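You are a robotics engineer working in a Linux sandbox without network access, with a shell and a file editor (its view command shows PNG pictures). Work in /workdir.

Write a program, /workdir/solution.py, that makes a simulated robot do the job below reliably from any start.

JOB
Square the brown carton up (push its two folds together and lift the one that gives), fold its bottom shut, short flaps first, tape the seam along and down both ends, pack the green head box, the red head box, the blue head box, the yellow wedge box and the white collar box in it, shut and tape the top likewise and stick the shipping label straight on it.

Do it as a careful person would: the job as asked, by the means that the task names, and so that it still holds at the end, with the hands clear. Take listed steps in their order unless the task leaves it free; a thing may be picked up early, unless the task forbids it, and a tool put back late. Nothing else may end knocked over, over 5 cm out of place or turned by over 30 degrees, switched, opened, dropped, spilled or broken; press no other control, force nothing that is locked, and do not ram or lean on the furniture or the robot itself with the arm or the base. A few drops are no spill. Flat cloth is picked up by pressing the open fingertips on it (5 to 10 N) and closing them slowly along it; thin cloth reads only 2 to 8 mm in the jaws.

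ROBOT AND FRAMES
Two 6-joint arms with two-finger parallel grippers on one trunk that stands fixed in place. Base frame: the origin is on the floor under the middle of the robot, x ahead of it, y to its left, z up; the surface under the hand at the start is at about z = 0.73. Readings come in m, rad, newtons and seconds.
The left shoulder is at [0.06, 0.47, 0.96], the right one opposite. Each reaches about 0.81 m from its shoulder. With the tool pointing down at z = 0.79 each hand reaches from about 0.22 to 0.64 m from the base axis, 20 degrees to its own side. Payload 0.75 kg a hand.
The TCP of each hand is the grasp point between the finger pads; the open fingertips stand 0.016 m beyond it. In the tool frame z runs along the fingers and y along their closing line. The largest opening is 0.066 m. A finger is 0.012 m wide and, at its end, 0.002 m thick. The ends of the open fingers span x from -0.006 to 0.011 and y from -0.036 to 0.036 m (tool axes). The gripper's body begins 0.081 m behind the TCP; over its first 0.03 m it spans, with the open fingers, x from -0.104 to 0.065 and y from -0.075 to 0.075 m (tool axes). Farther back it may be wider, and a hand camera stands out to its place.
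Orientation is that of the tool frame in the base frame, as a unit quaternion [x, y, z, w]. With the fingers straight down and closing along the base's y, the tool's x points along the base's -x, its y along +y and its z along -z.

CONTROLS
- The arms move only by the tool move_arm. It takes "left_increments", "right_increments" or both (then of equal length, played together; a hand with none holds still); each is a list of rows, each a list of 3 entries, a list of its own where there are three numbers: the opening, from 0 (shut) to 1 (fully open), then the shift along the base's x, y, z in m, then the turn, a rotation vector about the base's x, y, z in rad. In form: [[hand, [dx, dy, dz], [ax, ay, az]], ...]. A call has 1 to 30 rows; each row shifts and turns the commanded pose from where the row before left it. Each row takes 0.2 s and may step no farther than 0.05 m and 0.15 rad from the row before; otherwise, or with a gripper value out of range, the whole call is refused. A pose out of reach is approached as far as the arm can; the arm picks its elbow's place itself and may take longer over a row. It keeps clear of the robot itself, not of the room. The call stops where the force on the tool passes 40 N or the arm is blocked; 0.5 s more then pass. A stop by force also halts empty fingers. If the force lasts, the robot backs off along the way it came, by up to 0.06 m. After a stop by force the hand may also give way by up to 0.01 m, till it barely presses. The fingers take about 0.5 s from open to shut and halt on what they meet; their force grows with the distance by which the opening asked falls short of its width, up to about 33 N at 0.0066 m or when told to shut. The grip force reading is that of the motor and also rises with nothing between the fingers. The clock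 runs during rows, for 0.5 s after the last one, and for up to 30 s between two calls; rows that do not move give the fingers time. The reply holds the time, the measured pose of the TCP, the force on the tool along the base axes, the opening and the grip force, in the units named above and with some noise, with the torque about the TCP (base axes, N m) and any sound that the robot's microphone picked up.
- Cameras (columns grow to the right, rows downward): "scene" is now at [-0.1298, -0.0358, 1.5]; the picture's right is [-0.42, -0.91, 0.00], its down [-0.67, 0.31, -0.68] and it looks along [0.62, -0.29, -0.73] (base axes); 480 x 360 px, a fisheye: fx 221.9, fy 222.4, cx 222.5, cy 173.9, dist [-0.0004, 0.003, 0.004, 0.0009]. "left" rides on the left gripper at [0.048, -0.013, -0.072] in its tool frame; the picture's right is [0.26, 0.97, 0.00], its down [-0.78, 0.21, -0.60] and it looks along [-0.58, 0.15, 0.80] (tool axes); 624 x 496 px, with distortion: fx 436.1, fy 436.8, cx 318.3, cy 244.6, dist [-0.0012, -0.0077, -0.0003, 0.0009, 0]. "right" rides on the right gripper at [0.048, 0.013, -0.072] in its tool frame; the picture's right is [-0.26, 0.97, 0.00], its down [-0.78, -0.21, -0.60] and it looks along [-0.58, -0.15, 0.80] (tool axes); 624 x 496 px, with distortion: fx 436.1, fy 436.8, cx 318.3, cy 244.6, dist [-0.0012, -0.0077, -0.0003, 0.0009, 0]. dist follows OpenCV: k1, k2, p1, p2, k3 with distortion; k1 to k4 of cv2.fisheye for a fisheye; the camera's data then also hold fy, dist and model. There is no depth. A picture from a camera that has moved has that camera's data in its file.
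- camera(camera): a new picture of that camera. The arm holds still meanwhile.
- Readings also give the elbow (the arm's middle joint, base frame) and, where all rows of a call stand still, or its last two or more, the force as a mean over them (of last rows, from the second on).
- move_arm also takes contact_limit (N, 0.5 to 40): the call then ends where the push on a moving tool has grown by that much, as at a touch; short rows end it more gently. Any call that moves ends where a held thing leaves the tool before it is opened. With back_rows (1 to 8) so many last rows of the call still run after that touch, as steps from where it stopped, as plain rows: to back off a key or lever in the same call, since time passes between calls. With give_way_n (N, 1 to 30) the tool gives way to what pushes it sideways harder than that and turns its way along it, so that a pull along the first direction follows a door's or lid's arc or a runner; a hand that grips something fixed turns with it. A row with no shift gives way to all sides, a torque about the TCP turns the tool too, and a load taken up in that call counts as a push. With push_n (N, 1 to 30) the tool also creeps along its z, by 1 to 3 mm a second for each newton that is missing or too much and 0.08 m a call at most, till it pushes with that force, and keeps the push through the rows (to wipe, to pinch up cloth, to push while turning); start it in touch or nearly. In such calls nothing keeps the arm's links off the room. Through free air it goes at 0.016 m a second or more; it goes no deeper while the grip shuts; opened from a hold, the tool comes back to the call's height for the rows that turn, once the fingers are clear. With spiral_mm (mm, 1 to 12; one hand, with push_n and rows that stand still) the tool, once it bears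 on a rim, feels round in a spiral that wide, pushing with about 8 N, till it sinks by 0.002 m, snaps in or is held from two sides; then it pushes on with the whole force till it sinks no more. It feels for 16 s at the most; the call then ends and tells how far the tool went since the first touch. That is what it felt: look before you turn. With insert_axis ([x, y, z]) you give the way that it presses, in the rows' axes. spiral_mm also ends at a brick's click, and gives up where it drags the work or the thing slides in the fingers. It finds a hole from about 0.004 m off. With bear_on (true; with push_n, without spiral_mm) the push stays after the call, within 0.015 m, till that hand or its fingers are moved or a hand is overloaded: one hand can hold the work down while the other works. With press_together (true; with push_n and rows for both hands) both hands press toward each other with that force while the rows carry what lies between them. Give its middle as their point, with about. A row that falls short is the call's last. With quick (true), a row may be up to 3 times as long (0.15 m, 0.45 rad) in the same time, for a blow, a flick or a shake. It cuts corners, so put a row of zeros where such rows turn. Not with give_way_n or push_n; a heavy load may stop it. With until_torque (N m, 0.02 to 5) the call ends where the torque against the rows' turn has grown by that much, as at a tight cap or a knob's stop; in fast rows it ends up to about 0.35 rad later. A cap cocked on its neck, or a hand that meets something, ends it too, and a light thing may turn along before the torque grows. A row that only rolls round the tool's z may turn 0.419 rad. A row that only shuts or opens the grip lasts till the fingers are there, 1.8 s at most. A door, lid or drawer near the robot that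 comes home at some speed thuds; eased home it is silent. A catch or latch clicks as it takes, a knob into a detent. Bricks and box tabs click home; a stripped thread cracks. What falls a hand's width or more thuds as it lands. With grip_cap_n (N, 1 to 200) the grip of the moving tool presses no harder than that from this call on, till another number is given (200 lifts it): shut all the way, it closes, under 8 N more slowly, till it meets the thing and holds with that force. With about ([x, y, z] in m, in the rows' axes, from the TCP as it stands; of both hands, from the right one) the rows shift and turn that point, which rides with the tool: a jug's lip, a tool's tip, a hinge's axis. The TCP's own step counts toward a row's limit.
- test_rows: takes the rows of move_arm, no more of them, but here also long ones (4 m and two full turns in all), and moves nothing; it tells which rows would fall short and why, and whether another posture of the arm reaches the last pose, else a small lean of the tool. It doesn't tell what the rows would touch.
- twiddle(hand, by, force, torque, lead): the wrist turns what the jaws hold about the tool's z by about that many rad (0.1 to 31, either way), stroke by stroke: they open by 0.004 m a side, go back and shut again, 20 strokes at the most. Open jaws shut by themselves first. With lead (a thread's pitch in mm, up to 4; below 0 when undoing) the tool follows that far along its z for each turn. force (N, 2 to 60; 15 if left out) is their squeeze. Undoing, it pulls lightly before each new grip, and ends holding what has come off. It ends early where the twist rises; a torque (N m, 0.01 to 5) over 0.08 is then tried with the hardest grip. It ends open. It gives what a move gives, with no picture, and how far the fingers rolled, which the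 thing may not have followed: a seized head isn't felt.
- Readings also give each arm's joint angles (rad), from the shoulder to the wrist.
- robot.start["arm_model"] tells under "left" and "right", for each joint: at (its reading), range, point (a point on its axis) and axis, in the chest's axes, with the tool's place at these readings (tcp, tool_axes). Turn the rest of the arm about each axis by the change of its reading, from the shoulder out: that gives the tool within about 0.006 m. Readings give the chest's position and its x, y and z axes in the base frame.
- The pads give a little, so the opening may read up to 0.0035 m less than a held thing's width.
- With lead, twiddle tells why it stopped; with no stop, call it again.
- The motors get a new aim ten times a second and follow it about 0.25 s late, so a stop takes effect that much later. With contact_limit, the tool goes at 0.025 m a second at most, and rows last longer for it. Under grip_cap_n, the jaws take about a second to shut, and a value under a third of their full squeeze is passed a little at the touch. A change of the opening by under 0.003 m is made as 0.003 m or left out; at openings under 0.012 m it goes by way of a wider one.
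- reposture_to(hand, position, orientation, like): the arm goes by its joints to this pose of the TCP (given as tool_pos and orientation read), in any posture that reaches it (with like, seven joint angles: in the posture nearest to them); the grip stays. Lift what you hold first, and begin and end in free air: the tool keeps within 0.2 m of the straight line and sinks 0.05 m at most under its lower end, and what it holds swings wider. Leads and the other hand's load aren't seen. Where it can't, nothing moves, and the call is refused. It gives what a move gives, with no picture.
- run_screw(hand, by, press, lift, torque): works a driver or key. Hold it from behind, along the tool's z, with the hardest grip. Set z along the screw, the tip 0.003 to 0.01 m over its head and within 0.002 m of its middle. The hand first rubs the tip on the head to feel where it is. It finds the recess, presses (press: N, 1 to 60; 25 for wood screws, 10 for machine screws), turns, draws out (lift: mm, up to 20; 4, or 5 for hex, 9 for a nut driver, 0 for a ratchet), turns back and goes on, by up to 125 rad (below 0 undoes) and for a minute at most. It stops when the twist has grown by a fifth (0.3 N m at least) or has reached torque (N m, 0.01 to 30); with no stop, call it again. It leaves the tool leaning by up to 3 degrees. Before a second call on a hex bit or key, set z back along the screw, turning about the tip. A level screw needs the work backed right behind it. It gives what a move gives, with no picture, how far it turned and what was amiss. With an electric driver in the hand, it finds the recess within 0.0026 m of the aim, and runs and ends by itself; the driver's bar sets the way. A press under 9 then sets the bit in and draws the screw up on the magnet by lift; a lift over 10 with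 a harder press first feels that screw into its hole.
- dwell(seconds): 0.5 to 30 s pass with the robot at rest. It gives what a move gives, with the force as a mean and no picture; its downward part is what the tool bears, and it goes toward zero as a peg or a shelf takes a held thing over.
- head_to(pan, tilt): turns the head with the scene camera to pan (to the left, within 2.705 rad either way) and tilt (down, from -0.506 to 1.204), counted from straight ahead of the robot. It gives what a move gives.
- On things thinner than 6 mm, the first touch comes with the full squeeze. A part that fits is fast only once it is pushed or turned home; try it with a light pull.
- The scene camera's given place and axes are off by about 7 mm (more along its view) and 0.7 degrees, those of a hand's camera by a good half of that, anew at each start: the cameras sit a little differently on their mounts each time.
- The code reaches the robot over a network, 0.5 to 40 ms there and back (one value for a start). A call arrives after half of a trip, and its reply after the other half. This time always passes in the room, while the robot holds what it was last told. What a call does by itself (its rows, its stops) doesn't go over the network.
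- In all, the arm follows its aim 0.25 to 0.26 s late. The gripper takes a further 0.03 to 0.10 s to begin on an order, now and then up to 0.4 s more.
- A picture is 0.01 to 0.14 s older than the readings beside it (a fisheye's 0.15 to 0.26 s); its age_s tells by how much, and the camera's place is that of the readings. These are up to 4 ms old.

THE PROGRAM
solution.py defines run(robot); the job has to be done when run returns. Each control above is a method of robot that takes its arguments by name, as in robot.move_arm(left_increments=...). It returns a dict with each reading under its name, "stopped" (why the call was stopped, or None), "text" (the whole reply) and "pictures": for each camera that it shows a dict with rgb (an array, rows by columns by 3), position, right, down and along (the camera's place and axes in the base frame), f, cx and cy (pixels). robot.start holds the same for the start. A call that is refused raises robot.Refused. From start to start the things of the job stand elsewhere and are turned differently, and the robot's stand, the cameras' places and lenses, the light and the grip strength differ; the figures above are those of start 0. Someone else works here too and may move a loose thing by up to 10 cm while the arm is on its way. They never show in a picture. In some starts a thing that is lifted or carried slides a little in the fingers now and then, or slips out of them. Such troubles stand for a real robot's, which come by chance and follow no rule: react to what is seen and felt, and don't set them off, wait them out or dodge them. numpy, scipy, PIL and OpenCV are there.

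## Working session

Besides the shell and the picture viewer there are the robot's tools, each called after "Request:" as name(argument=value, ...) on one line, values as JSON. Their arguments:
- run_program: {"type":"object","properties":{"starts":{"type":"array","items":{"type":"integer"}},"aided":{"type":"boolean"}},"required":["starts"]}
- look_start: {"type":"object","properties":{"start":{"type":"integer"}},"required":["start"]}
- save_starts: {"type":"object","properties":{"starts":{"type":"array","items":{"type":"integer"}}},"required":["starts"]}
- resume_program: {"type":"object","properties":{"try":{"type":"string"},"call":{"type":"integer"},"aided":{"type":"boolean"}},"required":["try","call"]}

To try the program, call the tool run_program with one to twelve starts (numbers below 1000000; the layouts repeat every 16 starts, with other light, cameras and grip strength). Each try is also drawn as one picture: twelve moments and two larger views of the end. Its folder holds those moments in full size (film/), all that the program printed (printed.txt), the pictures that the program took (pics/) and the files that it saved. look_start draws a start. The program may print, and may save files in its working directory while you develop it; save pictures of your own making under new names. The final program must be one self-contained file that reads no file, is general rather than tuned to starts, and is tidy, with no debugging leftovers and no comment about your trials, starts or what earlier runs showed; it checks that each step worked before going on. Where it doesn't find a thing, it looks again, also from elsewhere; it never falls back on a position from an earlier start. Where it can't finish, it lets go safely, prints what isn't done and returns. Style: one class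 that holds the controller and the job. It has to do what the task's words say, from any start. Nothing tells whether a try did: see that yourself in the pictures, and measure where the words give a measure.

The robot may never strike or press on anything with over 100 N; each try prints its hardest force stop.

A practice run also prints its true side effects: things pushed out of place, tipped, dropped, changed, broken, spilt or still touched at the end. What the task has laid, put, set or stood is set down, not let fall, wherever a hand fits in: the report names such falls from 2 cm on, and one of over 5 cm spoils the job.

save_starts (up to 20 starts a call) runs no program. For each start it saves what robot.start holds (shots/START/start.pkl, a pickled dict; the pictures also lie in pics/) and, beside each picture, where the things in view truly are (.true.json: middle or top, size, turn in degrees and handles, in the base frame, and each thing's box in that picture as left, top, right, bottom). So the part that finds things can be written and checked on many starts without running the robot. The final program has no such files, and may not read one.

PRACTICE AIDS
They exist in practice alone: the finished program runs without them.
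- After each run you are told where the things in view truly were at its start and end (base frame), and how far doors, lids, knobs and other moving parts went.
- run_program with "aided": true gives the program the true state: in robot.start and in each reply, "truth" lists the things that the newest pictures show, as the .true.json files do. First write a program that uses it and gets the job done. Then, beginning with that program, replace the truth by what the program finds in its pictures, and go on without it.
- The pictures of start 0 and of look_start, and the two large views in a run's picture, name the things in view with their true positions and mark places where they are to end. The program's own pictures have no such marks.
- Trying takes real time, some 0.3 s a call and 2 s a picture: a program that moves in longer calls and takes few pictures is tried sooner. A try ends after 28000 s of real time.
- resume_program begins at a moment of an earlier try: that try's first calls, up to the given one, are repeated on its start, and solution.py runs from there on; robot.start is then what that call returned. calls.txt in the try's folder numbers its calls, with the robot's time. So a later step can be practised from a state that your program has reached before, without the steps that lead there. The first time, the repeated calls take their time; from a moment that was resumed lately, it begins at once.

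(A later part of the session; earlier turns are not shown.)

```bash
cd /workdir && cat src/30_vis.py src/50_see.py
```

```text
# Vision. A view is a picture with its camera's data; a layer is a colour's name with the parts that have it.

def project(view, camera, points):
    c, d = apply(inverse(camera), points), view['dist']
    if view['model'] == 'fisheye':
        r = np.hypot(c[:, 0], c[:, 1]) + 1e-12
        t = np.arctan2(r, c[:, 2])
        xy = c[:, :2] * (t * (1 + d[0] * t ** 2 + d[1] * t ** 4 + d[2] * t ** 6 + d[3] * t ** 8) / r)[:, None]
    else:
        u, v = (c[:, :2] / np.maximum(c[:, 2:], 1e-3)).T
        r2 = np.minimum(u * u + v * v, 2.)
        k = 1 + d[0] * r2 + d[1] * r2 ** 2 + d[4] * r2 ** 3
        bend = np.clip([2 * d[2] * u * v + d[3] * (r2 + 2 * u * u), d[2] * (r2 + 2 * v * v) + 2 * d[3] * u * v], -.1, .1)
        xy = np.column_stack([u * k, v * k]) + bend.T
    return xy * view['focal'] + view['middle']


def sample(image, pixels):
    return map_coordinates(image, [pixels[..., 1], pixels[..., 0]], order=1)


def disc(radius):
    return cv2.getStructuringElement(cv2.MORPH_ELLIPSE, (2 * radius + 1,) * 2)


def chroma(view):
    """Logarithms of red over blue, of green over both, and of the brightness."""
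    r, g, b = np.log(cv2.GaussianBlur(view['rgb'], (0, 0), .8) + 4).transpose(2, 0, 1)
    return np.array([r - b, g - (r + b) / 2, np.maximum(np.maximum(r, g), b)])


def table_grid(step, height):
    x, y = np.mgrid[.15:.72:step, -.8:.45:step]
    return np.dstack([x, y, np.full(x.shape, height)])


def mat_colour(views):
    """The chroma of the mat, which is the bluest large patch on the table."""
    found = []
    for view in views:
        pixels = project(view, view['pose'], table_grid(.005, TABLE)[10:-20, 25:-25].reshape(-1, 3))
        found.append(np.column_stack([sample(channel, pixels) for channel in chroma(view)]))
    found = np.vstack(found)
    found = found[found[:, 2] > np.percentile(found[found[:, 2] > 0, 2], 75) - .8]
    mat = np.percentile(found, 15, axis=0)
    for _ in range(5):
        mat = np.median(found[np.abs(found[:, 0] - mat[0]) < .08], axis=0)
    return mat


def colour_maps(view, mat):
    """For each colour, how surely each pixel has it."""
    warm, green, bright = chroma(view) - mat[:, None, None].astype(np.float32)
    yellowish = green - np.maximum(.16, .28 * warm - .15)
    reddish = -green - .1 * warm - .03
    neutral = ((warm - .15) / .15, (.55 - warm) / .15, (.15 - np.abs(green)) / .1)
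    tests = {'brown': ((warm - .58) / .3, -reddish / .1, -yellowish / .1),
             'tape': ((warm - 1.1) / .2, -reddish / .1, -yellowish / .1),
             'yellow': ((warm - .8) / .4, yellowish / .1),
             'red': ((warm - .65) / .4, reddish / .15),
             'green': ((green - .25) / .25, (.65 - warm) / .2),
             'blue': ((-.2 - warm) / .2,),
             'plain': ((warm - .1) / .15, *neutral[1:]),
             'white': (*neutral, (bright + .45) / .3),
             'paper': (*neutral, (bright - .2) / .3),
             'grey': ((warm - .1) / .15, *neutral[1:], (np.abs(bright + .1) - .3) / .2),
             'dark': ((warm + .1) / .1, (1. - warm) / .2, (.2 - np.abs(green)) / .1, (-.65 - bright) / .2)}
    maps = {name: np.clip(.5 + np.minimum.reduce(terms), 0, 1) for name, terms in tests.items()}
    for name in (*BOXES, 'paper'):  # closes the gaps that the lettering leaves
        maps[name] = cv2.morphologyEx(maps[name], cv2.MORPH_CLOSE, disc(4))
    return maps


def contours(view, camera, parts, step):
    """Each part's outline as a polygon whose points lie at a share of the way between two numbered corners."""
    found, first = [], 0
    for part in parts:
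        local = apply(inverse(camera), part)
        if local[:, 2].min() > .02:
            ring = cv2.convexHull((local[:, :2] / local[:, 2:]).astype(np.float32), returnPoints=False).ravel()
            after = np.roll(ring, -1)
            counts = np.maximum(1, np.linalg.norm(part[ring] - part[after], axis=1) / step).astype(int)
            a, b, n = np.repeat(ring, counts), np.repeat(after, counts), np.repeat(counts, counts)
            share = (np.arange(len(n)) - np.repeat(np.cumsum(counts) - counts, counts)) / n
            polygon = project(view, camera, part[a] + share[:, None] * (part[b] - part[a]))
            found.append((polygon, a + first, b + first, share + .5 / n))
        first += len(part)
    return found


def paint(view, outlines):
    mask = np.zeros(view['rgb'].shape[:2], np.uint8)
    for polygon, *_ in outlines:
        cv2.fillConvexPoly(mask, np.round(np.clip(polygon, -9000, 9000) * 16).astype(np.int32), 1, shift=4)
    return mask


def cover(view, layers):
    """How many pixels of the layers have their colour, how many can be seen, and how many of it lie just outside."""
    inside = seen = outside = 0.
    for colour, parts in layers:
        mask = paint(view, contours(view, view['pose'], parts, .06))
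        x, y, w, h = cv2.boundingRect(mask)
        window = np.s_[max(y - 8, 0):y + h + 8, max(x - 8, 0):x + w + 8]
        mask, clear = mask[window], 1 - view['blind'][window]
        found = view['colours'][colour][window] * clear
        inside += (found * mask).sum()
        seen += (clear * mask).sum()
        outside += (found * (cv2.dilate(mask, disc(6)) - mask)).sum()
    return inside, seen, outside


def match(view, layers):
    """The layers' agreement with the view, from 0 to 1."""
    inside, seen, outside = cover(view, layers)
    return inside / (seen + outside + 30)


def search(views, model, start, spans, rounds=4):
    """Scans one parameter after the other for the layers that cover most of their colour and least else."""
    def score(x):
        return sum(2.3 * inside - seen for inside, seen, _ in (cover(view, model(x)) for view in views))

    x = np.array(start, float)
    for scale in .55 ** np.arange(rounds):
        for step in np.diag(spans)[np.nonzero(spans)]:
            x = max((x + step * scale * k / 3 for k in (0, 1, -1, 2, -2, 3, -3)), key=score)
    return x


def find_edges(view, camera, layers, reach):
    """Where the layers' outlines are seen: two corners, the share between them, the pixel and the normal."""
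    found, first = [(np.zeros(0, int), np.zeros(0, int), np.zeros(0), np.zeros((0, 2)), np.zeros((0, 2)))], 0
    along = np.arange(-reach - 4., reach + 5.)
    for colour, parts in layers:
        outlines = contours(view, camera, parts, .006)
        first, base = first + sum(map(len, parts)), first
        if not outlines:
            continue
        mask = paint(view, outlines).astype(np.float32)
        pixel, a, b, share = (np.concatenate(column) for column in zip(*outlines))
        run = np.vstack([np.roll(polygon, -1, 0) - polygon for polygon, *_ in outlines])
        pixel, normal = pixel + run / 2, run[:, ::-1] * [1, -1] / (np.linalg.norm(run, axis=1)[:, None] + 1e-9)
        keep = np.nonzero((sample(mask, pixel - 3 * normal) > .9) & (sample(mask, pixel + 3 * normal) < .1))[0]
        line = pixel[keep, None] + normal[keep, None] * along[:, None]
        level, clear = sample(view['colours'][colour], line), sample(1 - view['blind'], line) > .9
        windows = [np.lib.stride_tricks.sliding_window_view(v, 9, axis=1) for v in (level, clear)]
        drop = windows[0] @ np.array([1, 1, 1, 1, 0, -1, -1, -1, -1]) / 4 * windows[1].all(2)
        best = (drop * (1 - .3 * np.abs(along[4:-4]) / reach)).argmax(1)
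        sure = drop[np.arange(len(keep)), best] > .45
        keep, best = keep[sure], best[sure]
        line = pixel[keep, None] + normal[keep, None] * (along[best + 4, None] + np.arange(-3, 4))[..., None]
        rgb = np.dstack([sample(view['rgb'][..., c], line) for c in range(3)])
        contrast = rgb[:, :1] - rgb[:, -1:]
        filled = np.clip(((rgb - rgb[:, -1:]) * contrast).sum(2) / ((contrast ** 2).sum(2) + 1), 0, 1).sum(1)
        found.append((a[keep] + base, b[keep] + base, share[keep],
                      line[:, 3] + normal[keep] * (filled - 3.5)[:, None], normal[keep]))
    return [np.concatenate(column) for column in zip(*found)]


def fit(views, model, start, spread, reaches=(12, 7, 4, 3), cameras=None):
    """Fits the outlines of model(x) to the edges in the views; cameras(x) gives their poses if these are sought too.

    Returns the parameters, their uncertainty and the number of edge points that agree in each view.
    """
    def poses(x):
        return cameras(x) if cameras else [view['pose'] for view in views]

    def misses(x):
        corners = np.vstack([part for _, parts in model(x) for part in parts])
        return [((project(view, camera, corners[a] + share[:, None] * (corners[b] - corners[a])) - pixel) * normal).sum(1)
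                for view, camera, (a, b, share, pixel, normal) in zip(views, poses(x), edges)]

    x, spread = np.array(start, float), np.array(spread, float)
    for reach in reaches:
        edges = [find_edges(view, camera, model(x), reach) for view, camera in zip(views, poses(x))]
        miss = np.concatenate(misses(x))
        slope = np.column_stack([(np.concatenate(misses(x + step * 1e-3)) - miss) * 1e3 for step in np.diag(spread)])
        scale, step = max(reach / 3, 1.), np.zeros(len(x))
        for _ in range(6):
            weight = 1 / (1 + ((miss + slope @ step) / scale) ** 2) ** 2 / (2 * scale) ** 2
            certainty = slope.T @ (slope * weight[:, None]) + np.eye(len(x))
            step = -np.linalg.solve(certainty, slope.T @ (weight * miss) + (x - start) / spread)
        x += step * spread
    return x, np.sqrt(np.diag(np.linalg.inv(certainty))) * spread, [int((np.abs(m) < 1.5).sum()) for m in misses(x)]


def blobs(view, colour, height, inner, outer, count):
    """Places on the table where a disc is most of that colour and a ring round it least."""
    grid = table_grid(.004, height)
    pixels = project(view, view['pose'], grid.reshape(-1, 3))
    top = sample(view['colours'][colour] * (1 - view['blind']), pixels).reshape(grid.shape[:2])
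    radius = np.hypot(*np.mgrid[-outer - .016:outer + .018:.004, -outer - .016:outer + .018:.004])
    core, ring = radius < inner, np.abs(radius - outer - .008) < .008
    score = cv2.filter2D(top, -1, core / core.sum() - ring / ring.sum())
    for _ in range(count):
        best = np.unravel_index(score.argmax(), score.shape)
        if score[best] < .2:
            return
        yield grid[best][:2]
        score[np.linalg.norm(grid - grid[best], axis=2) < outer] = 0


def camera_pose(view, offsets, mount):
    frame = view['read']
    if 'joints' in view:
        frame = forward(view['camera'], view['joints'] + offsets) @ frame
    return nudged(frame, mount)


def require(condition, failure):
    if not condition:
        raise RuntimeError(failure)


PLINTH = slab((.27, 1.3, .1), (.04, 0, .78))
FLAT_CARTON = carton_parts(2)
# By what a thing is first told: a colour, its height, the radii of a disc within it and of one round it, the
# disc's middle in the thing's axes, and the headings to try.
SIGNS = {'carton': ('brown', .008, .11, .22, (-.075, 0), range(45, 136, 9)),
         'gun': ('red', .055, .03, .042, ROLL[:2], range(-180, 180, 10)),
         'label': ('paper', FEEDER[2], .03, .07, (0, 0), range(-80, 81, 10)),
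         **{name: (name, .016, .02, .06, (0, 0), range(0, 180, 12)) for name in BOXES}}

    # Seeing.

    def look(self, camera):
        picture = self.robot.camera(camera=camera)['pictures'][camera]
        zoom = 2 if camera == 'scene' else 1
        view = {'camera': camera, 'model': picture['model'], 'dist': picture['dist'],
                'rgb': cv2.resize(picture['rgb'].astype(np.float32), None, fx=zoom, fy=zoom),
                'focal': np.array([picture['f'], picture['fy']]) * zoom,
                'middle': (np.array([picture['cx'], picture['cy']]) + .5) * zoom - .5,
                'read': pose(picture['position'], np.column_stack([picture[k] for k in ('right', 'down', 'along')]))}
        if camera != 'scene':
            q = self.joints(camera)
            view['read'] = inverse(forward(camera, q)) @ view['read']
            view['joints'] = q + self.error(camera, q) - self.offsets[camera]
        view['pose'] = camera_pose(view, self.offsets.get(camera), self.mounts[camera])
        if camera in self.mats:
            self.classify(view)
        return view

    def classify(self, view):
        """Adds the colours to a view, and the pixels in which the robot itself may be in the way."""
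        camera = view['camera']
        view['colours'] = colour_maps(view, self.mats[camera])
        blind = np.zeros(view['rgb'].shape[:2], np.uint8)
        for hand in HANDS:
            points, radii = arm_balls(hand, self.joints(hand) + self.offsets[hand], self.balls(hand))
            depths = (points - view['pose'][:3, 3]) @ view['pose'][:3, 2]
            for pixel, depth, radius in zip(project(view, view['pose'], points), depths, radii):
                if hand != camera and depth > .05 and np.abs(pixel).max() < 3000:
                    cv2.circle(blind, pixel.astype(int).tolist(), int(view['focal'][0] * (radius + .015) / depth), 1, -1)
        dark, plain = (np.uint8(view['colours'][name] > .5) for name in ('dark', 'plain'))
        if camera == 'scene':
            blind |= cv2.dilate(paint(view, contours(view, view['pose'], [PLINTH], .1)), disc(6))
            blind &= cv2.dilate(cv2.morphologyEx(dark | plain, cv2.MORPH_OPEN, disc(2)), disc(3))
        else:
            blind = cv2.dilate(cv2.morphologyEx(dark, cv2.MORPH_OPEN, disc(6)), disc(2))
        view['blind'] = blind.astype(np.float32)

    @staticmethod
    def layers(name, place):
        """How a thing looks that lies at a place."""
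        if name == 'carton':
            return [('brown', placed(lying_pose(place, 2), FLAT_CARTON))]
        if name == 'gun':
            return gun_layers(flat(place, TABLE + GUN_HEIGHT))
        return feeder_layers(place) if name == 'label' else box_layers(name, place)

    def spot(self, view, name):
        """Seeks a thing all over the table in one view; returns its place or None."""
        colour, height, inner, outer, middle, headings = SIGNS[name]

        def model(place):
            return self.layers(name, place)

        found = []
        for blob in blobs(view, colour, TABLE + height, inner, outer, 5):
            trials = [np.r_[blob - rz(h)[:2, :2] @ middle, h] for h in headings]
            place = search([view], model, max(trials, key=lambda p: match(view, model(p))), (inner / 2, inner / 2, 15), 3)
            place = fit([view], model, place, (.01, .01, 10))[0]
            found.append((match(view, model(place)), place))
        score, place = max(found, key=lambda item: item[0], default=(0, None))
        self.score = score
        return place if score > .5 else None

    def calibrate(self, views):
        """Fits the joints' offsets, the cameras' mounts and the things' places to the views, all at once."""
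        names = [name for name in ('carton', *BOXES) if name in self.places]
        cameras = [*HANDS, 'scene']
        mount = [.004] * 3 + [.007] * 3
        spread = np.r_[np.tile(np.radians([1, 1, 1, 3, 2, 3]), 2), mount, mount, [.007] * 3 + [.012] * 3,
                       np.tile([.0008] * 3 + [.003] * 3, len(views)), np.tile([.03, .03, 15], len(names))]
        start = np.r_[np.zeros(30 + 6 * len(views)), np.concatenate([self.places[name] for name in names])]

        def places(x):
            return dict(zip(names, x[-3 * len(names):].reshape(-1, 3)))

        def model(x):
            return [layer for name, place in places(x).items() for layer in self.layers(name, place)]

        def poses(x):
            rows = x[:30 + 6 * len(views)].reshape(-1, 6)
            return [nudged(camera_pose(view, rows[cameras.index(view['camera'])], rows[2 + cameras.index(view['camera'])]),
                           own * (view['camera'] != 'scene')) for view, own in zip(views, rows[5:])]

        x, _, counts = fit(views, model, start, spread, (70, 50, 30, 18, 10, 6, 4, 3), poses)
        self.offsets = dict(zip(HANDS, x[:12].reshape(2, 6)))
        self.mounts = dict(zip(cameras, x[12:30].reshape(3, 6)))
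        self.places.update(places(x))
        for view, camera in zip(views, poses(x)):
            view['pose'] = camera
        for hand in HANDS:
            self.goal[hand] = self.tool(hand)
        return counts
```

```bash
cd /workdir && cat dev/base.py dev/job.py
```

```text
import numpy as np, cv2, math
from scipy.spatial.transform import Rotation as Rot

HANDS=('left','right')
UP=np.array([0.,0.,1.])
def unit(v):
    v=np.asarray(v,float); return v/np.linalg.norm(v)
def rot(axis,deg): return Rot.from_rotvec(unit(axis)*np.radians(deg)).as_matrix()
def cs(d): return math.cos(math.radians(d)),math.sin(math.radians(d))
def rx(d): c,s=cs(d); return np.array([[1,0,0],[0,c,-s],[0,s,c]])
def ry(d): c,s=cs(d); return np.array([[c,0,s],[0,1,0],[-s,0,c]])
def rz(d): c,s=cs(d); return np.array([[c,-s,0],[s,c,0],[0,0,1]])
def rotvec(R): return Rot.from_matrix(R).as_rotvec()
def expm(v): return Rot.from_rotvec(v).as_matrix()
def pose(p=(0,0,0),R=None):
    T=np.eye(4); T[:3,3]=p
    if R is not None: T[:3,:3]=R
    return T
def inv(T): return pose(-T[:3,:3].T@T[:3,3],T[:3,:3].T)
def apply(T,p): return np.asarray(p,float)@T[:3,:3].T+T[:3,3]
def blend(A,B,s): return pose(A[:3,3]+s*(B[:3,3]-A[:3,3]),expm(s*rotvec(B[:3,:3]@A[:3,:3].T))@A[:3,:3])
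def aim(heading,tilt=0,roll=0):
    """tool orientation: straight down, leaned by tilt so that the fingers point toward heading, rolled about its z"""
    return rz(heading)@ry(180-tilt)@rz(roll)
SH={'left':np.array([.06,.47,.96]),'right':np.array([.06,-.47,.96])}
SG={'left':-1,'right':1}
L1,L2,L3,A0=.3059,.3,.1997,.1957
LIM=np.array([[-3.054,3.054],[-1.815,1.2217],[.035,3.106],[-3.054,3.054],[-1.8326,2.199],[-3.054,3.054]])
def fk(h,q,full=False):
    s=SG[h]; d=np.degrees(q)
    R1=rz(s*d[0]); e=SH[h]+R1@ry(d[1]+np.degrees(A0))@[0,0,L1]
    R3=R1@ry(d[1]+d[2]); w=e+R3@[0,0,L2]
    R5=R3@rz(s*d[3])@ry(d[4]); R=R5@rz(s*d[5])
    T=pose(w+R[:,2]*L3,R)
    if full: return T,np.array([SH[h],SH[h],e,e,w,w]),np.array([s*UP,R1[:,1],R1[:,1],s*R3[:,2],R5[:,1],s*R[:,2]])
    return T
def ik(h,T,near=None,flip=None):
    s=SG[h]; w=T[:3,3]-T[:3,2]*L3-SH[h]
    psi=np.arctan2(w[1],w[0]); r=np.hypot(w[0],w[1]); D=np.hypot(r,w[2])
    if D>L1+L2-1e-4: return None
    a=np.arctan2(r,w[2]); t2=a-np.arccos((L1*L1+D*D-L2*L2)/(2*L1*D)); t3=a+np.arccos((L2*L2+D*D-L1*L1)/(2*L2*D))
    M=(rz(np.degrees(psi))@ry(np.degrees(t3))).T@T[:3,:3]
    out=[]
    for f in ((1,-1) if flip is None else (flip,)):
        q5=f*np.arccos(np.clip(M[2,2],-1,1)); q4=np.arctan2(f*M[1,2],f*M[0,2]); q6=np.arctan2(f*M[2,1],-f*M[2,0])
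        q=np.array([s*psi,t2-A0,t3-t2+A0,s*q4,q5,s*q6])
        if near is not None:
            for i in (3,5): q[i]+=2*np.pi*np.round((near[i]-q[i])/(2*np.pi))
        out.append(q)
    if near is None: return min(out,key=lambda q:abs(q[3]))
    return min(out,key=lambda q:np.abs(q-near).sum())
def margin(q):
    return -1 if q is None else float(np.min(np.minimum(q-LIM[:,0],LIM[:,1]-q)))

def cam_pose(pic): return pose(pic['position'],np.column_stack([pic['right'],pic['down'],pic['along']]))
def project(pic,P,T=None):
    T=cam_pose(pic) if T is None else T
    c=apply(inv(T),np.atleast_2d(P)); d=pic['dist']
    if pic['model']=='fisheye':
        r=np.hypot(c[:,0],c[:,1])+1e-12; t=np.arctan2(r,c[:,2]); k=t*(1+d[0]*t**2+d[1]*t**4+d[2]*t**6+d[3]*t**8)/r
        x,y=c[:,0]*k,c[:,1]*k
    else:
        z=np.maximum(c[:,2],1e-3); u,v=c[:,0]/z,c[:,1]/z; r2=np.minimum(u*u+v*v,2.); k=1+d[0]*r2+d[1]*r2**2+d[4]*r2**3
        x=u*k+2*d[2]*u*v+d[3]*(r2+2*u*u); y=v*k+d[2]*(r2+2*v*v)+2*d[3]*u*v
    return np.column_stack([pic['cx']+pic['f']*x,pic['cy']+pic['fy']*y])
def rays(pic,px,T=None):
    T=cam_pose(pic) if T is None else T
    K=np.array([[pic['f'],0,pic['cx']],[0,pic['fy'],pic['cy']],[0,0,1]]); px=np.asarray(px,float).reshape(-1,1,2)
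    D=np.asarray(pic['dist'],float)
    n=(cv2.fisheye.undistortPoints(px,K,D) if pic['model']=='fisheye' else cv2.undistortPoints(px,K,D)).reshape(-1,2)
    v=np.column_stack([n,np.ones(len(n))]); v/=np.linalg.norm(v,axis=1)[:,None]
    return v@T[:3,:3].T
def on_level(pic,px,z,T=None):
    T=cam_pose(pic) if T is None else T
    v=rays(pic,px,T); return T[:3,3]+v*((z-T[2,3])/v[:,2])[:,None]

FLEX=np.array([0,.0002,.0005,.006,.005,0])
KP=np.array([75.,260,150,38,95,40])
def sag(h,q):
    T,pts,ax=fk(h,q,True); e,w=pts[2],pts[4]
    ms=[(0.8,SH[h]+(e-SH[h])*.7,1),(0.7,(e+w)/2,2),(1.0,w+T[:3,2]*.085-T[:3,0]*.008,5)]
    return FLEX*np.array([sum(np.cross(p-pts[j],[0,0,-9.81*m])@ax[j] for m,p,l in ms if l>=j) for j in range(6)])
OTHER={'left':'right','right':'left'}
def span(lo,hi): lo,hi=np.array(lo),np.array(hi); return pose((lo+hi)/2),(hi-lo)/2
ROOM=[span((-1,-2,0),(2,2,.73)),span((-1,-.6,0),(.168,.6,.83)),span((-1,-.2,0),(-.03,.2,1.7))]
FINGER=np.array([[.0035,.002,.011,.006],[.002,.006,-.005,.01],[0,.011,-.025,.015],[-.003,.016,-.05,.02]])
PALM=np.array([[x,y,-.095,.022] for x in(-.02,.01) for y in(-.055,-.028,0,.028,.055)]+[[-.085,0,-.108,.034],[-.05,0,-.12,.025],[.05,.013,-.08,.018],[.05,-.013,-.08,.018],[0,0,-.135,.04],[0,0,-.17,.04],[0,0,-.2,.045]])
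def hand_balls(width):
    f=FINGER+[0,width/2,0,0]; return np.vstack([f,f*[1,-1,1,1],PALM])
def body(h,q,width,load=None):
    T,pts,_=fk(h,q,True); b=hand_balls(width) if load is None else np.vstack([hand_balls(width),load])
    u=np.linspace(0,1,7)[:-1,None]
    return np.vstack([apply(T,b[:,:3]),pts[2]+u*(pts[4]-pts[2]),pts[0]+u[4:]*(pts[2]-pts[0])]),np.r_[b[:,3],[.055,.045,.04,.04,.04,.04,.05,.05]]
STRIDE=np.array([1,1,.8,.45,.45,.3])
def plan(qa,qb,gap,room):
    """a joint-space way that keeps its distance; near the ends as much as they allow"""
    ga,gb=gap(qa),gap(qb); dist=lambda a,b:np.linalg.norm((a-b)*STRIDE,axis=-1)
    def free(a,b):
        for u in np.linspace(0,1,int(dist(a,b)/.03)+2)[1:]:
            q=a+(b-a)*u
            if gap(q)<min(room,ga-.002+.08*dist(q,qa),gb-.002+.08*dist(q,qb)): return False
        return True
    if free(qa,qb): return [qa,qb]
    rng=np.random.default_rng(0); trees=[([qa],[0]),([qb],[0])]
    for it in range(3000):
        q=qa+(qb-qa)*rng.random()+rng.normal(size=6)*(.25+it*.001)/STRIDE**.5; q=np.clip(q,LIM[:,0]+.1,LIM[:,1]-.1)
        if qa[4]*qb[4]>0 and q[4]*np.sign(qa[4])<.3 or abs(q[4])<.3: continue
        ends=[]
        for nodes,parents in trees:
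            i=int(dist(np.array(nodes),q).argmin()); near=nodes[i]+(q-nodes[i])*min(1,.15/dist(nodes[i],q))
            if free(nodes[i],q): nodes.append(q); parents.append(i); ends.append(len(nodes)-1)
            elif abs(near[4])>.15 and free(nodes[i],near): nodes.append(near); parents.append(i)
        if len(ends)==2: break
    else: return None
    halves=[]
    for (nodes,parents),i in zip(trees,ends):
        halves.append([nodes[i]])
        while i: i=parents[i]; halves[-1].append(nodes[i])
    way=halves[0][::-1]+halves[1][1:]
    for _ in range(25):
        u,v=np.sort(rng.random(2))*(len(way)-1); i,j=int(u),int(v); a=way[i]+(way[i+1]-way[i])*(u-i); b=way[j]+(way[j+1]-way[j])*(v-j)
        if i<j and min(abs(a[4]),abs(b[4]))>.15 and free(a,b): way=way[:i+1]+[a,b]+way[j+1:]
    out=[way[0]]; i=0
    while i<len(way)-1:
        i=next((j for j in range(len(way)-1,i+1,-1) if free(way[i],way[j])),i+1); out.append(way[i])
    return out
class Base:
    def __init__(s,robot):
        s.robot=robot; s.now=robot.start; s.load={h:None for h in HANDS}; s.push={h:np.zeros(3) for h in HANDS}; s.point={h:np.array([.0035,0,.017]) for h in HANDS}; s.weight={h:np.zeros(4) for h in HANDS}
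        s.off={h:np.zeros(6) for h in HANDS}; s.mount={h:np.zeros(6) for h in HANDS+('scene',)}
        s.sent={h:s.read(h) for h in HANDS}; s.goal={h:s.tool(h) for h in HANDS}; s.grip={h:1. for h in HANDS}; s.trim={h:np.zeros(6) for h in HANDS}
    def read(s,h): return pose(s.now[h+'_tool_pos'],Rot.from_quat(s.now[h+'_orientation']).as_matrix())
    def joints(s,h): return np.delete(np.array(s.now[h+'_joint angles']),2)
    def error(s,h,q): return fk(h,q+s.off[h]+sag(h,q))@inv(fk(h,q))
    def torques(s,h,q):
        T,pts,ax=fk(h,q,True); loads=[(s.point[h],s.push[h]),(s.weight[h][:3],UP*s.weight[h][3])]
        return sum((np.cross(apply(T,p)-pts,F)*ax).sum(1) for p,F in loads)
    def lead(s,h,q): return fk(h,q+s.torques(h,q)*(1/KP+FLEX))@inv(fk(h,q))
    def tool(s,h): q=s.joints(h); return fk(h,q+s.off[h]+sag(h,q)-FLEX*s.torques(h,q))@inv(fk(h,q))@s.read(h)
    def force(s,h): return np.array(s.now[h+'_wrist_force'])
    def width(s,h): return s.now[h+'_width']
    def look(s,c):
        p=s.robot.camera(camera=c)['pictures'][c]; T=cam_pose(p)
        if c!='scene': T=s.error(c,s.joints(c))@T
        p['T']=T@pose(s.mount[c][:3],expm(s.mount[c][3:])); return p
    def move(s,left=None,right=None,speed=.2,turn=.6,grips=None,wait=0,keep=False,push=None,**kw):
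        """paths: a pose or a list of poses per hand (same count)"""
        paths={h:([p] if isinstance(p,np.ndarray) else list(p)) for h,p in (('left',left),('right',right)) if p is not None}
        if not keep:
            for h in paths: s.trim[h]=np.zeros(6)
        s.grip.update(grips or {})
        for h in grips or {}:
            if h not in paths: paths[h]=[s.goal[h]]*max([len(p) for p in paths.values()]+[1])
        paths={h:[s.goal[h]]+p for h,p in paths.items()}
        n=len(next(iter(paths.values())))
        want={h:np.vstack([s.push[h],np.broadcast_to((push or {}).get(h,np.zeros(3)),(n-1,3))]) for h in paths}
        cost=[max(max(np.linalg.norm(p[i+1][:3,3]-p[i][:3,3])/(speed*.2),np.linalg.norm(rotvec(p[i+1][:3,:3]@p[i][:3,:3].T))/(turn*.2),np.linalg.norm(want[h][i+1]-want[h][i])/3,1e-6) for h,p in paths.items()) for i in range(n-1)]
        cum=np.r_[0,np.cumsum(cost)]; m=int(np.ceil(cum[-1]))
        us=np.interp(np.linspace(0,cum[-1],m+1)[1:],cum,np.arange(n))
        steps={h:[blend(p[min(int(u),n-2)],p[min(int(u),n-2)+1],u-min(int(u),n-2)) for u in us]+[p[-1]]*wait for h,p in paths.items()}
        for k in range(0,m+wait,30):
            rows={}
            for h,st in steps.items():
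                prev=s.sent[h]; r=[]; q=s.joints(h)
                for G,u in zip(st[k:k+30],np.r_[us,[n-1]*wait][k:]):
                    q2=ik(h,G,q); q=q if q2 is None else q2; s.push[h]=np.array([np.interp(u,np.arange(n),w) for w in want[h].T])
                    T=s.lead(h,q)@inv(s.error(h,q))@G; T=pose(T[:3,3]+s.trim[h][:3],expm(s.trim[h][3:])@T[:3,:3])
                    d=T[:3,3]-prev[:3,3]; a=rotvec(T[:3,:3]@prev[:3,:3].T)
                    d*=min(1,.0499/(np.linalg.norm(d)+1e-9)); a*=min(1,.149/(np.linalg.norm(a)+1e-9))
                    r.append([s.grip[h],d.tolist(),a.tolist()]); prev=pose(prev[:3,3]+d,expm(a)@prev[:3,:3])
                rows[h+'_increments']=r; s.sent[h]=prev; s.goal[h]=G
            s.now=s.robot.move_arm(**rows,**kw)
            why=s.now['stopped'] or next((k for k in s.now if 'out of reach' in k),None)
            if why:
                for h in steps: s.sent[h]=s.read(h); s.goal[h]=s.tool(h); s.trim[h]=np.zeros(6); s.push[h]=np.zeros(3)
                return why
    def swing(s,h,G,flip=None,**kw):
        q=ik(h,G,flip=flip); return s.travel(h,[ik(h,s.sent[h],s.joints(h)),q-s.off[h]-sag(h,q)],G,**kw)
    def travel(s,h,way,G,rate=.65,speed=.22):
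        """joint-space move; a straight wrist is crossed by the wrist's pitch alone"""
        qs=[way[0]]
        for b in way[1:]:
            a=qs[-1]
            if a[4]*b[4]<0:
                m=a+(b-a)*a[4]/(a[4]-b[4]); d=np.eye(6)[4]*np.sign(a[4])*.15; qs+=[m+d,m-d]
            qs.append(b)
        rows=[]
        def flush():
            while rows:
                s.now=s.robot.move_arm(**{h+'_increments':rows[:30]}); del rows[:30]
                why=s.now['stopped'] or next((k for k in s.now if 'out of reach' in k),None)
                if why: s.sent[h]=s.read(h); s.goal[h]=s.tool(h); return why
        s.trim[h]=np.zeros(6)
        for a,b in zip(qs,qs[1:]):
            if a[4]*b[4]<0:
                why=flush()
                if why: return why
                T=fk(h,b); s.now=s.robot.reposture_to(hand=h,position=T[:3,3].tolist(),orientation=Rot.from_matrix(T[:3,:3]).as_quat().tolist(),like=np.insert(b,2,0).tolist()); s.sent[h]=T; continue
            P=[fk(h,a+(b-a)*u) for u in np.linspace(0,1,21)]
            n=int(max(np.abs(b-a).max()/.2,20*max(max(np.linalg.norm(B[:3,3]-A[:3,3])/(speed*.2),np.linalg.norm(rotvec(B[:3,:3]@A[:3,:3].T))/(rate*.2)) for A,B in zip(P,P[1:]))))+1
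            for i in range(n):
                T=fk(h,a+(b-a)*(i+1)/n); A=s.sent[h]; rows.append([s.grip[h],(T[:3,3]-A[:3,3]).tolist(),rotvec(T[:3,:3]@A[:3,:3].T).tolist()]); s.sent[h]=T
        s.goal[h]=G; return flush()
    def anchor(s,h,T=None):
        T=s.sent[h] if T is None else T; q=ik(h,T,s.joints(h))
        s.now=s.robot.reposture_to(hand=h,position=T[:3,3].tolist(),orientation=Rot.from_matrix(T[:3,:3]).as_quat().tolist(),like=np.insert(q,2,0).tolist()); s.sent[h]=T; s.goal[h]=s.error(h,q)@T; s.trim[h]=np.zeros(6)
    def obstacles(s): return list(ROOM)
    def clearance(s,h):
        o=OTHER[h]; boxes=s.obstacles(); Ti=np.array([inv(T) for T,_ in boxes]); H=np.array([b for _,b in boxes])
        Po,ro=body(o,s.joints(o)+s.off[o],s.width(o),s.load[o]); w=max(s.width(h),s.grip[h]*.066)
        def gap(q):
            P,r=body(h,q,w,s.load[h]); d=np.abs(np.einsum('bij,nj->bni',Ti[:,:3,:3],P)+Ti[:,None,:3,3])-H[:,None]
            a=(np.linalg.norm(np.maximum(d,0),axis=2)+np.minimum(d.max(2),0)-r).min()
            return min(a,(np.linalg.norm(P[:,None]-Po,axis=2)-r[:,None]-ro).min()-.01)
        return gap
    def go(s,h,G,flip=1,room=.025,**kw):
        qa=ik(h,s.sent[h],s.joints(h)); qa=(s.joints(h) if qa is None else qa); qb=ik(h,G,flip=flip)
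        assert margin(qb)>0,('unreachable',h,G[:3,3],qb if qb is None else np.degrees(qb))
        s.push[h]=np.zeros(3); shift=lambda q:s.off[h]+sag(h,q)-s.torques(h,q)*(1/KP+FLEX)
        way=plan(qa+shift(qa),qb,s.clearance(h),room); assert way,('no way',h)
        return s.travel(h,[qa]+[q-shift(q) for q in way[1:]],G,**kw)
    def miss(s,h):
        T=s.tool(h); G=s.goal[h]; return np.r_[G[:3,3]-T[:3,3],rotvec(G[:3,:3]@T[:3,:3].T)]
    def settle(s,*hands,tol=.002,n=3):
        for k in range(n):
            hs=[h for h in hands if np.linalg.norm(s.miss(h)[:3])>tol]
            if not hs: return
            for h in hs: s.trim[h]=s.trim[h]+s.miss(h)*.8
            s.move(**{h:s.goal[h] for h in hs},keep=True,push=dict(s.push))
def sh(T,d): return pose(T[:3,3]+d,T[:3,:3])
def joint_path(h,qa,qb,n=12): return [fk(h,qa+(qb-qa)*s) for s in np.linspace(0,1,n+1)[1:]]
CAM={'left':([.048,-.013,-.072],[-.58,.15,.80]),'right':([.048,.013,-.072],[-.58,-.15,.80])}
def eye(h,target,dist,R): return pose(np.asarray(target,float)-R@(np.array(CAM[h][0])+dist*unit(CAM[h][1])),R)
from base import *
from harness import *
import vis
X,Y=np.eye(3)[:2]
TIP=(.0035,0,.017)
def lowest(C,slabs):
    return min(apply(C@S,np.array([[a,b,c] for a in(-1,1) for b in(-1,1) for c in(-1,1)])*h)[:,2].min() for _,S,h in slabs)
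def bounds(C,slabs):
    P=np.vstack([apply(S,np.array([[a,b,c] for a in(-1,1) for b in(-1,1) for c in(-1,1)])*h) for _,S,h in slabs]); T,h=span(P.min(0),P.max(0)); return C@T,h
class Job(Base):
    def obstacles(s):
        return ROOM+[bounds(s.C,vis.carton(s.shear,s.flaps)),span((.5,-.12,.7),(.66,.03,.81)),span((.62,-.7,.7),(.9,-.2,1.0)),span((.2,.05,.7),(.7,.35,.766))]+([] if s.load['right'] is not None else [span((.24,-.63,.7),(.58,-.48,.79))])
    def see(s):
        s.look('scene'); s.C,s.shear,s.flaps=true_carton(s.robot); return s.C
    def rim(s):
        """frame on the upper rim of the standing carton: x along the seam toward the left, z up"""
        C=s.C; x=C[:3,0]*np.sign(C[1,0]); return pose(C[:3,3]+UP*.048,rz(np.degrees(np.arctan2(x[1],x[0]))))
    def ok(s,why):
        assert not why,why
    def tumble(s,to,slabs,start=0,turn=90,opening=1.,up=0):
        C=s.C; a=C[:3,0]*np.sign(C[1,0]); F=pose(C[:3,3]+UP*up,rz(np.degrees(np.arctan2(a[1],a[0]))-90)); held=inv(F)@C
        def hands(F,ang,p):
            return {h:F@pose(R=ry(start+ang))@tip(-SG[h]*Y*(.1135-p*(1 if h=='left' else 1.5)),aim(90*SG[h],90-25*np.cos(np.radians(start+ang)),0),(0,0,.017)) for h in HANDS}
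        far=hands(F,0,-.04)
        s.ok(s.move(**{h:sh(s.goal[h],UP*.03+Y*SG[h]*-.1) for h in HANDS},grips={h:opening for h in HANDS}))
        for h in HANDS: s.ok(s.swing(h,sh(far[h],UP*.1+Y*SG[h]*-.02),1))
        s.ok(s.move(**far))
        s.ok(s.move(**hands(F,0,-.008),speed=.1)); s.settle(*HANDS); s.rep('beside')
        s.ok(s.move(**hands(F,0,.008),speed=.04,keep=True,wait=1)); s.look('scene'); s.rep('squeezed')
        path=[]
        for u in np.linspace(0,1,10):
            G=blend(F,pose([to[0],to[1],F[2,3]],rz(to[2])),u); G[2,3]+=.73+(.012 if 0<u<1 else .002)-lowest(G@pose(R=ry(turn*u))@held,slabs); path.append(hands(G,turn*u,.008))
        s.ok(s.move(**{h:[p[h] for p in path[:5]] for h in HANDS},speed=.08,turn=.4,keep=True)); s.look('scene'); s.rep('half')
        s.ok(s.move(**{h:[p[h] for p in path[5:]] for h in HANDS},speed=.08,turn=.4,keep=True,wait=1)); s.look('scene'); s.rep('down')
        s.ok(s.move(**hands(G,turn,-.03),speed=.05,keep=True)); s.rep('off')
    def stand(s,to):
        C=s.C; slabs=vis.carton(s.shear); S=C@dict((n,T) for n,T,_ in slabs)['rb']; t=S[:3,0]*np.sign(S[2,0]); ax=C[:3,2]
        z=unit(ax-t); x=unit(-ax-t); G=pose(S[:3,3]-ax*(.038-.014)+t*.02,np.column_stack([x,np.cross(z,x),z]))
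        s.ok(s.move(right=sh(s.goal['right'],UP*.05),grips={'right':.7}))
        s.ok(s.swing('right',sh(G,-z*.06+UP*.06),1)); s.ok(s.move(right=sh(G,-z*.05))); s.settle('right')
        s.ok(s.move(right=G,speed=.08,keep=True)); s.rep('at flap')
        s.ok(s.move(grips={'right':0},wait=4,keep=True)); s.look('scene'); s.rep('shut')
        F=pose(C[:3,3],rz(np.degrees(np.arctan2(ax[1],ax[0])))); held=inv(F)@C; hand=inv(F)@G; path=[]
        for u in np.linspace(0,1,13)[1:]:
            P=blend(F,pose([to[0],to[1],F[2,3]],rz(to[2])),u)@pose(R=ry(90*u)); P[2,3]+=.73+(.008 if u<1 else .002)-lowest(P@held,slabs); path.append(P@hand)
        for k in (0,4,8):
            s.ok(s.move(right=path[k:k+4],speed=.1,turn=.4,keep=True,wait=k//8)); s.look('scene'); s.rep(k)
        s.ok(s.move(grips={'right':.5},wait=3,keep=True)); s.ok(s.move(right=sh(path[-1],-path[-1][:3,2]*.06),keep=True))
    def short(s,h,a,r=.03,out=0):
        g=-SG[h]; f=np.radians(a); p=np.array([g*(.112-r*np.sin(f)+.004*np.cos(f)+out),0,-.004+r*np.cos(f)+.003*np.sin(f)])
        return s.W@tip(p,aim(180 if g>0 else 0,np.interp(a,[0,90,130],[35,20,0]),-90 if g>0 else 90))
    def long(s,h,side,a,r=.06,x=0.):
        g=-SG[h]; f=np.radians(a); p=np.array([x,side*(.075-r*np.sin(f)+.006*np.cos(f)),r*np.cos(f)+.003*np.sin(f)])
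        return s.W@tip(p,aim(180 if g>0 else 0,45,0))
    def hold(s,x,z,tilt=45): return s.W@tip([x,0,z],aim(180,tilt,0))
ROL=np.array([.231,-.0326,0])
GUN=np.array([[u,0,0,.016] for u in (-.055,-.03,0,.03,.06)]+[[.1285+.03*np.cos(a),.026+.03*np.sin(a),z,.027] for a in np.arange(6)*1.047 for z in(-.008,.008)]+[[.2,-.02,z,.022] for z in(-.015,.015)]+[[.231,-.0326,z,.014] for z in (-.018,0,.018)])
def gun(p,t,psi):
    """gun pose with its roller at p, its nose leaned by psi from straight down toward the travel t"""
    f=np.radians(psi); u=-UP*np.cos(f)+t*np.sin(f); v=-UP*np.sin(f)-t*np.cos(f); Rg=np.column_stack([u,v,np.cross(u,v)])
    return pose(np.asarray(p)-Rg@ROL,Rg)
def gunkit(R,J,hands=('right',)):
    rep=reporter(R,J,hands); dry='Dry' in str(R.r)
    at=lambda x,z,psi,y=0:gun(apply(J.W,[x,y,z]),J.W[:3,0],psi)@inv(J.TG)
    def see(tag,left=False):
        J.see(); rep(tag); G=true_gun(R,J.tool('right')@J.TG)
        if G is not None and not dry: J.TG=inv(J.tool('right'))@G
        J.point['right']=apply(J.TG,ROL); G=inv(J.W)@J.tool('right')@J.TG
        print('    roller',(apply(G,ROL)*1000).round(),'axis',G[:3,2].round(2),'psi',np.degrees(np.arctan2(G[0,0],-G[2,0])).round(),J.now['right_torque'],[t['name'] for t in R.truth if 'tape' in t['name']][1:])
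        if left: J.look('left')
    return rep,at,see
def flip(J,to,rep,F=10):
    slabs=vis.carton(J.shear,J.flaps); A=J.rim()@pose([0,0,-.05]); held=inv(A@pose(R=rx(180)))@J.C
    def hands(A,ang,out): return {'left':A@pose(R=rx(ang))@tip([.1145+out,0,0],aim(180,90-33*np.cos(np.radians(ang)),0)),'right':A@tip([-.1145-out,0,0],aim(0,57,0))}
    sq=lambda A:{h:A[:3,0]*SG[h]*F for h in HANDS}
    J.grip={'left':1.,'right':0.}
    for h in HANDS: J.ok(J.go(h,hands(A,180,.035)[h]))
    J.ok(J.move(**hands(A,180,.008),speed=.1)); J.settle(*HANDS); rep('beside')
    J.ok(J.move(**hands(A,180,0),speed=.03,keep=True,wait=1,push=sq(A))); J.look('scene'); rep('squeezed')
    path=[]
    for u in np.linspace(0,1,19):
        G=blend(A,pose([to[0],to[1],A[2,3]],rz(to[2])),u); ang=180*(1-u); G[2,3]+=.73+(.015 if u<1 else -.001)-lowest(G@pose(R=rx(ang))@held,slabs); path.append((hands(G,ang,0),sq(G)))
    for a,b in ((0,6),(6,13),(13,19)):
        J.ok(J.move(**{h:[p[h] for p,_ in path[a:b]] for h in HANDS},push={h:[f[h] for _,f in path[a:b]] for h in HANDS},speed=.08,turn=.4,keep=True)); J.look('scene'); rep(b)
    J.ok(J.move(**hands(G,0,.03),speed=.05,keep=True)); J.see(); rep('off')
def outer(J,h,side,a,r=.047,x=.03):
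    g=-SG[h]; f=np.radians(a); p=np.array([g*x,side*(.077+r*np.sin(f)-.006*np.cos(f)),r*np.cos(f)+.003*np.sin(f)])
    return J.W@tip(p,aim(180 if g>0 else 0,22,0))
def splay(J,rep,top=100):
    S={'left':1,'right':-1}; J.W=J.rim(); J.grip={h:0 for h in HANDS}
    def F(h,a,r=.047): f=np.radians(a); return J.W[:3,:3]@[0,S[h]*np.cos(f),-np.sin(f)]*(.05+.23*f)/r
    for h in HANDS: J.ok(J.go(h,sh(outer(J,h,S[h],-25),UP*.06)))
    J.ok(J.move(**{h:outer(J,h,S[h],-20) for h in HANDS},speed=.1)); J.settle(*HANDS); J.see(); rep('in')
    for a in (15,35,55,75,top):
        J.ok(J.move(**{h:outer(J,h,S[h],a) for h in HANDS},speed=.05,keep=True,push={h:F(h,a) for h in HANDS})); J.settle(*HANDS,tol=.005,n=2); J.see(); rep(a)
    J.robot.dwell(seconds=12)
    J.ok(J.move(**{h:[outer(J,h,S[h],75),outer(J,h,S[h],45),sh(outer(J,h,S[h],20),UP*.05)] for h in HANDS},speed=.06,keep=True)); J.see(); rep('free')
def carry(J,to,roll,r0,z=-.068):
    J.point={h:np.array(TIP) for h in HANDS}; slabs=vis.carton(J.shear,J.flaps); A=J.rim()@pose([0,0,z]); held=inv(A)@J.C
    hands=lambda A,ang,out=0:{h:A@tip([-SG[h]*(.1145+out),0,0],aim(180 if h=='left' else 0,82,SG[h]*(ang+r0))) for h in HANDS}
    J.grip={h:0. for h in HANDS}; sq=lambda A,F=10:{h:A[:3,0]*SG[h]*F for h in HANDS}
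    for h in HANDS: J.ok(J.go(h,hands(sh(A,UP*.02),0,.03)[h]))
    J.ok(J.move(**hands(A,0,.008),speed=.1)); J.settle(*HANDS)
    J.ok(J.move(**hands(A,0),speed=.03,keep=True,wait=1,push=sq(A))); path=[]
    for u in np.linspace(0,1,19):
        G=blend(A,pose([to[0],to[1],A[2,3]],rz(to[2])),u); ang=roll*u; G[2,3]+=.73+(.025 if u<1 else -.004)-lowest(G@pose(R=rx(ang))@held,slabs); path.append((hands(G,ang),sq(G)))
    J.ok(J.move(**{h:[p[h] for p,_ in path] for h in HANDS},push={h:[f[h] for _,f in path] for h in HANDS},speed=.08,turn=.4,keep=True))
    J.ok(J.move(**hands(G,roll,.03),speed=.05,keep=True)); J.ok(J.move(**hands(sh(G,UP*.06),roll,.04)))
```

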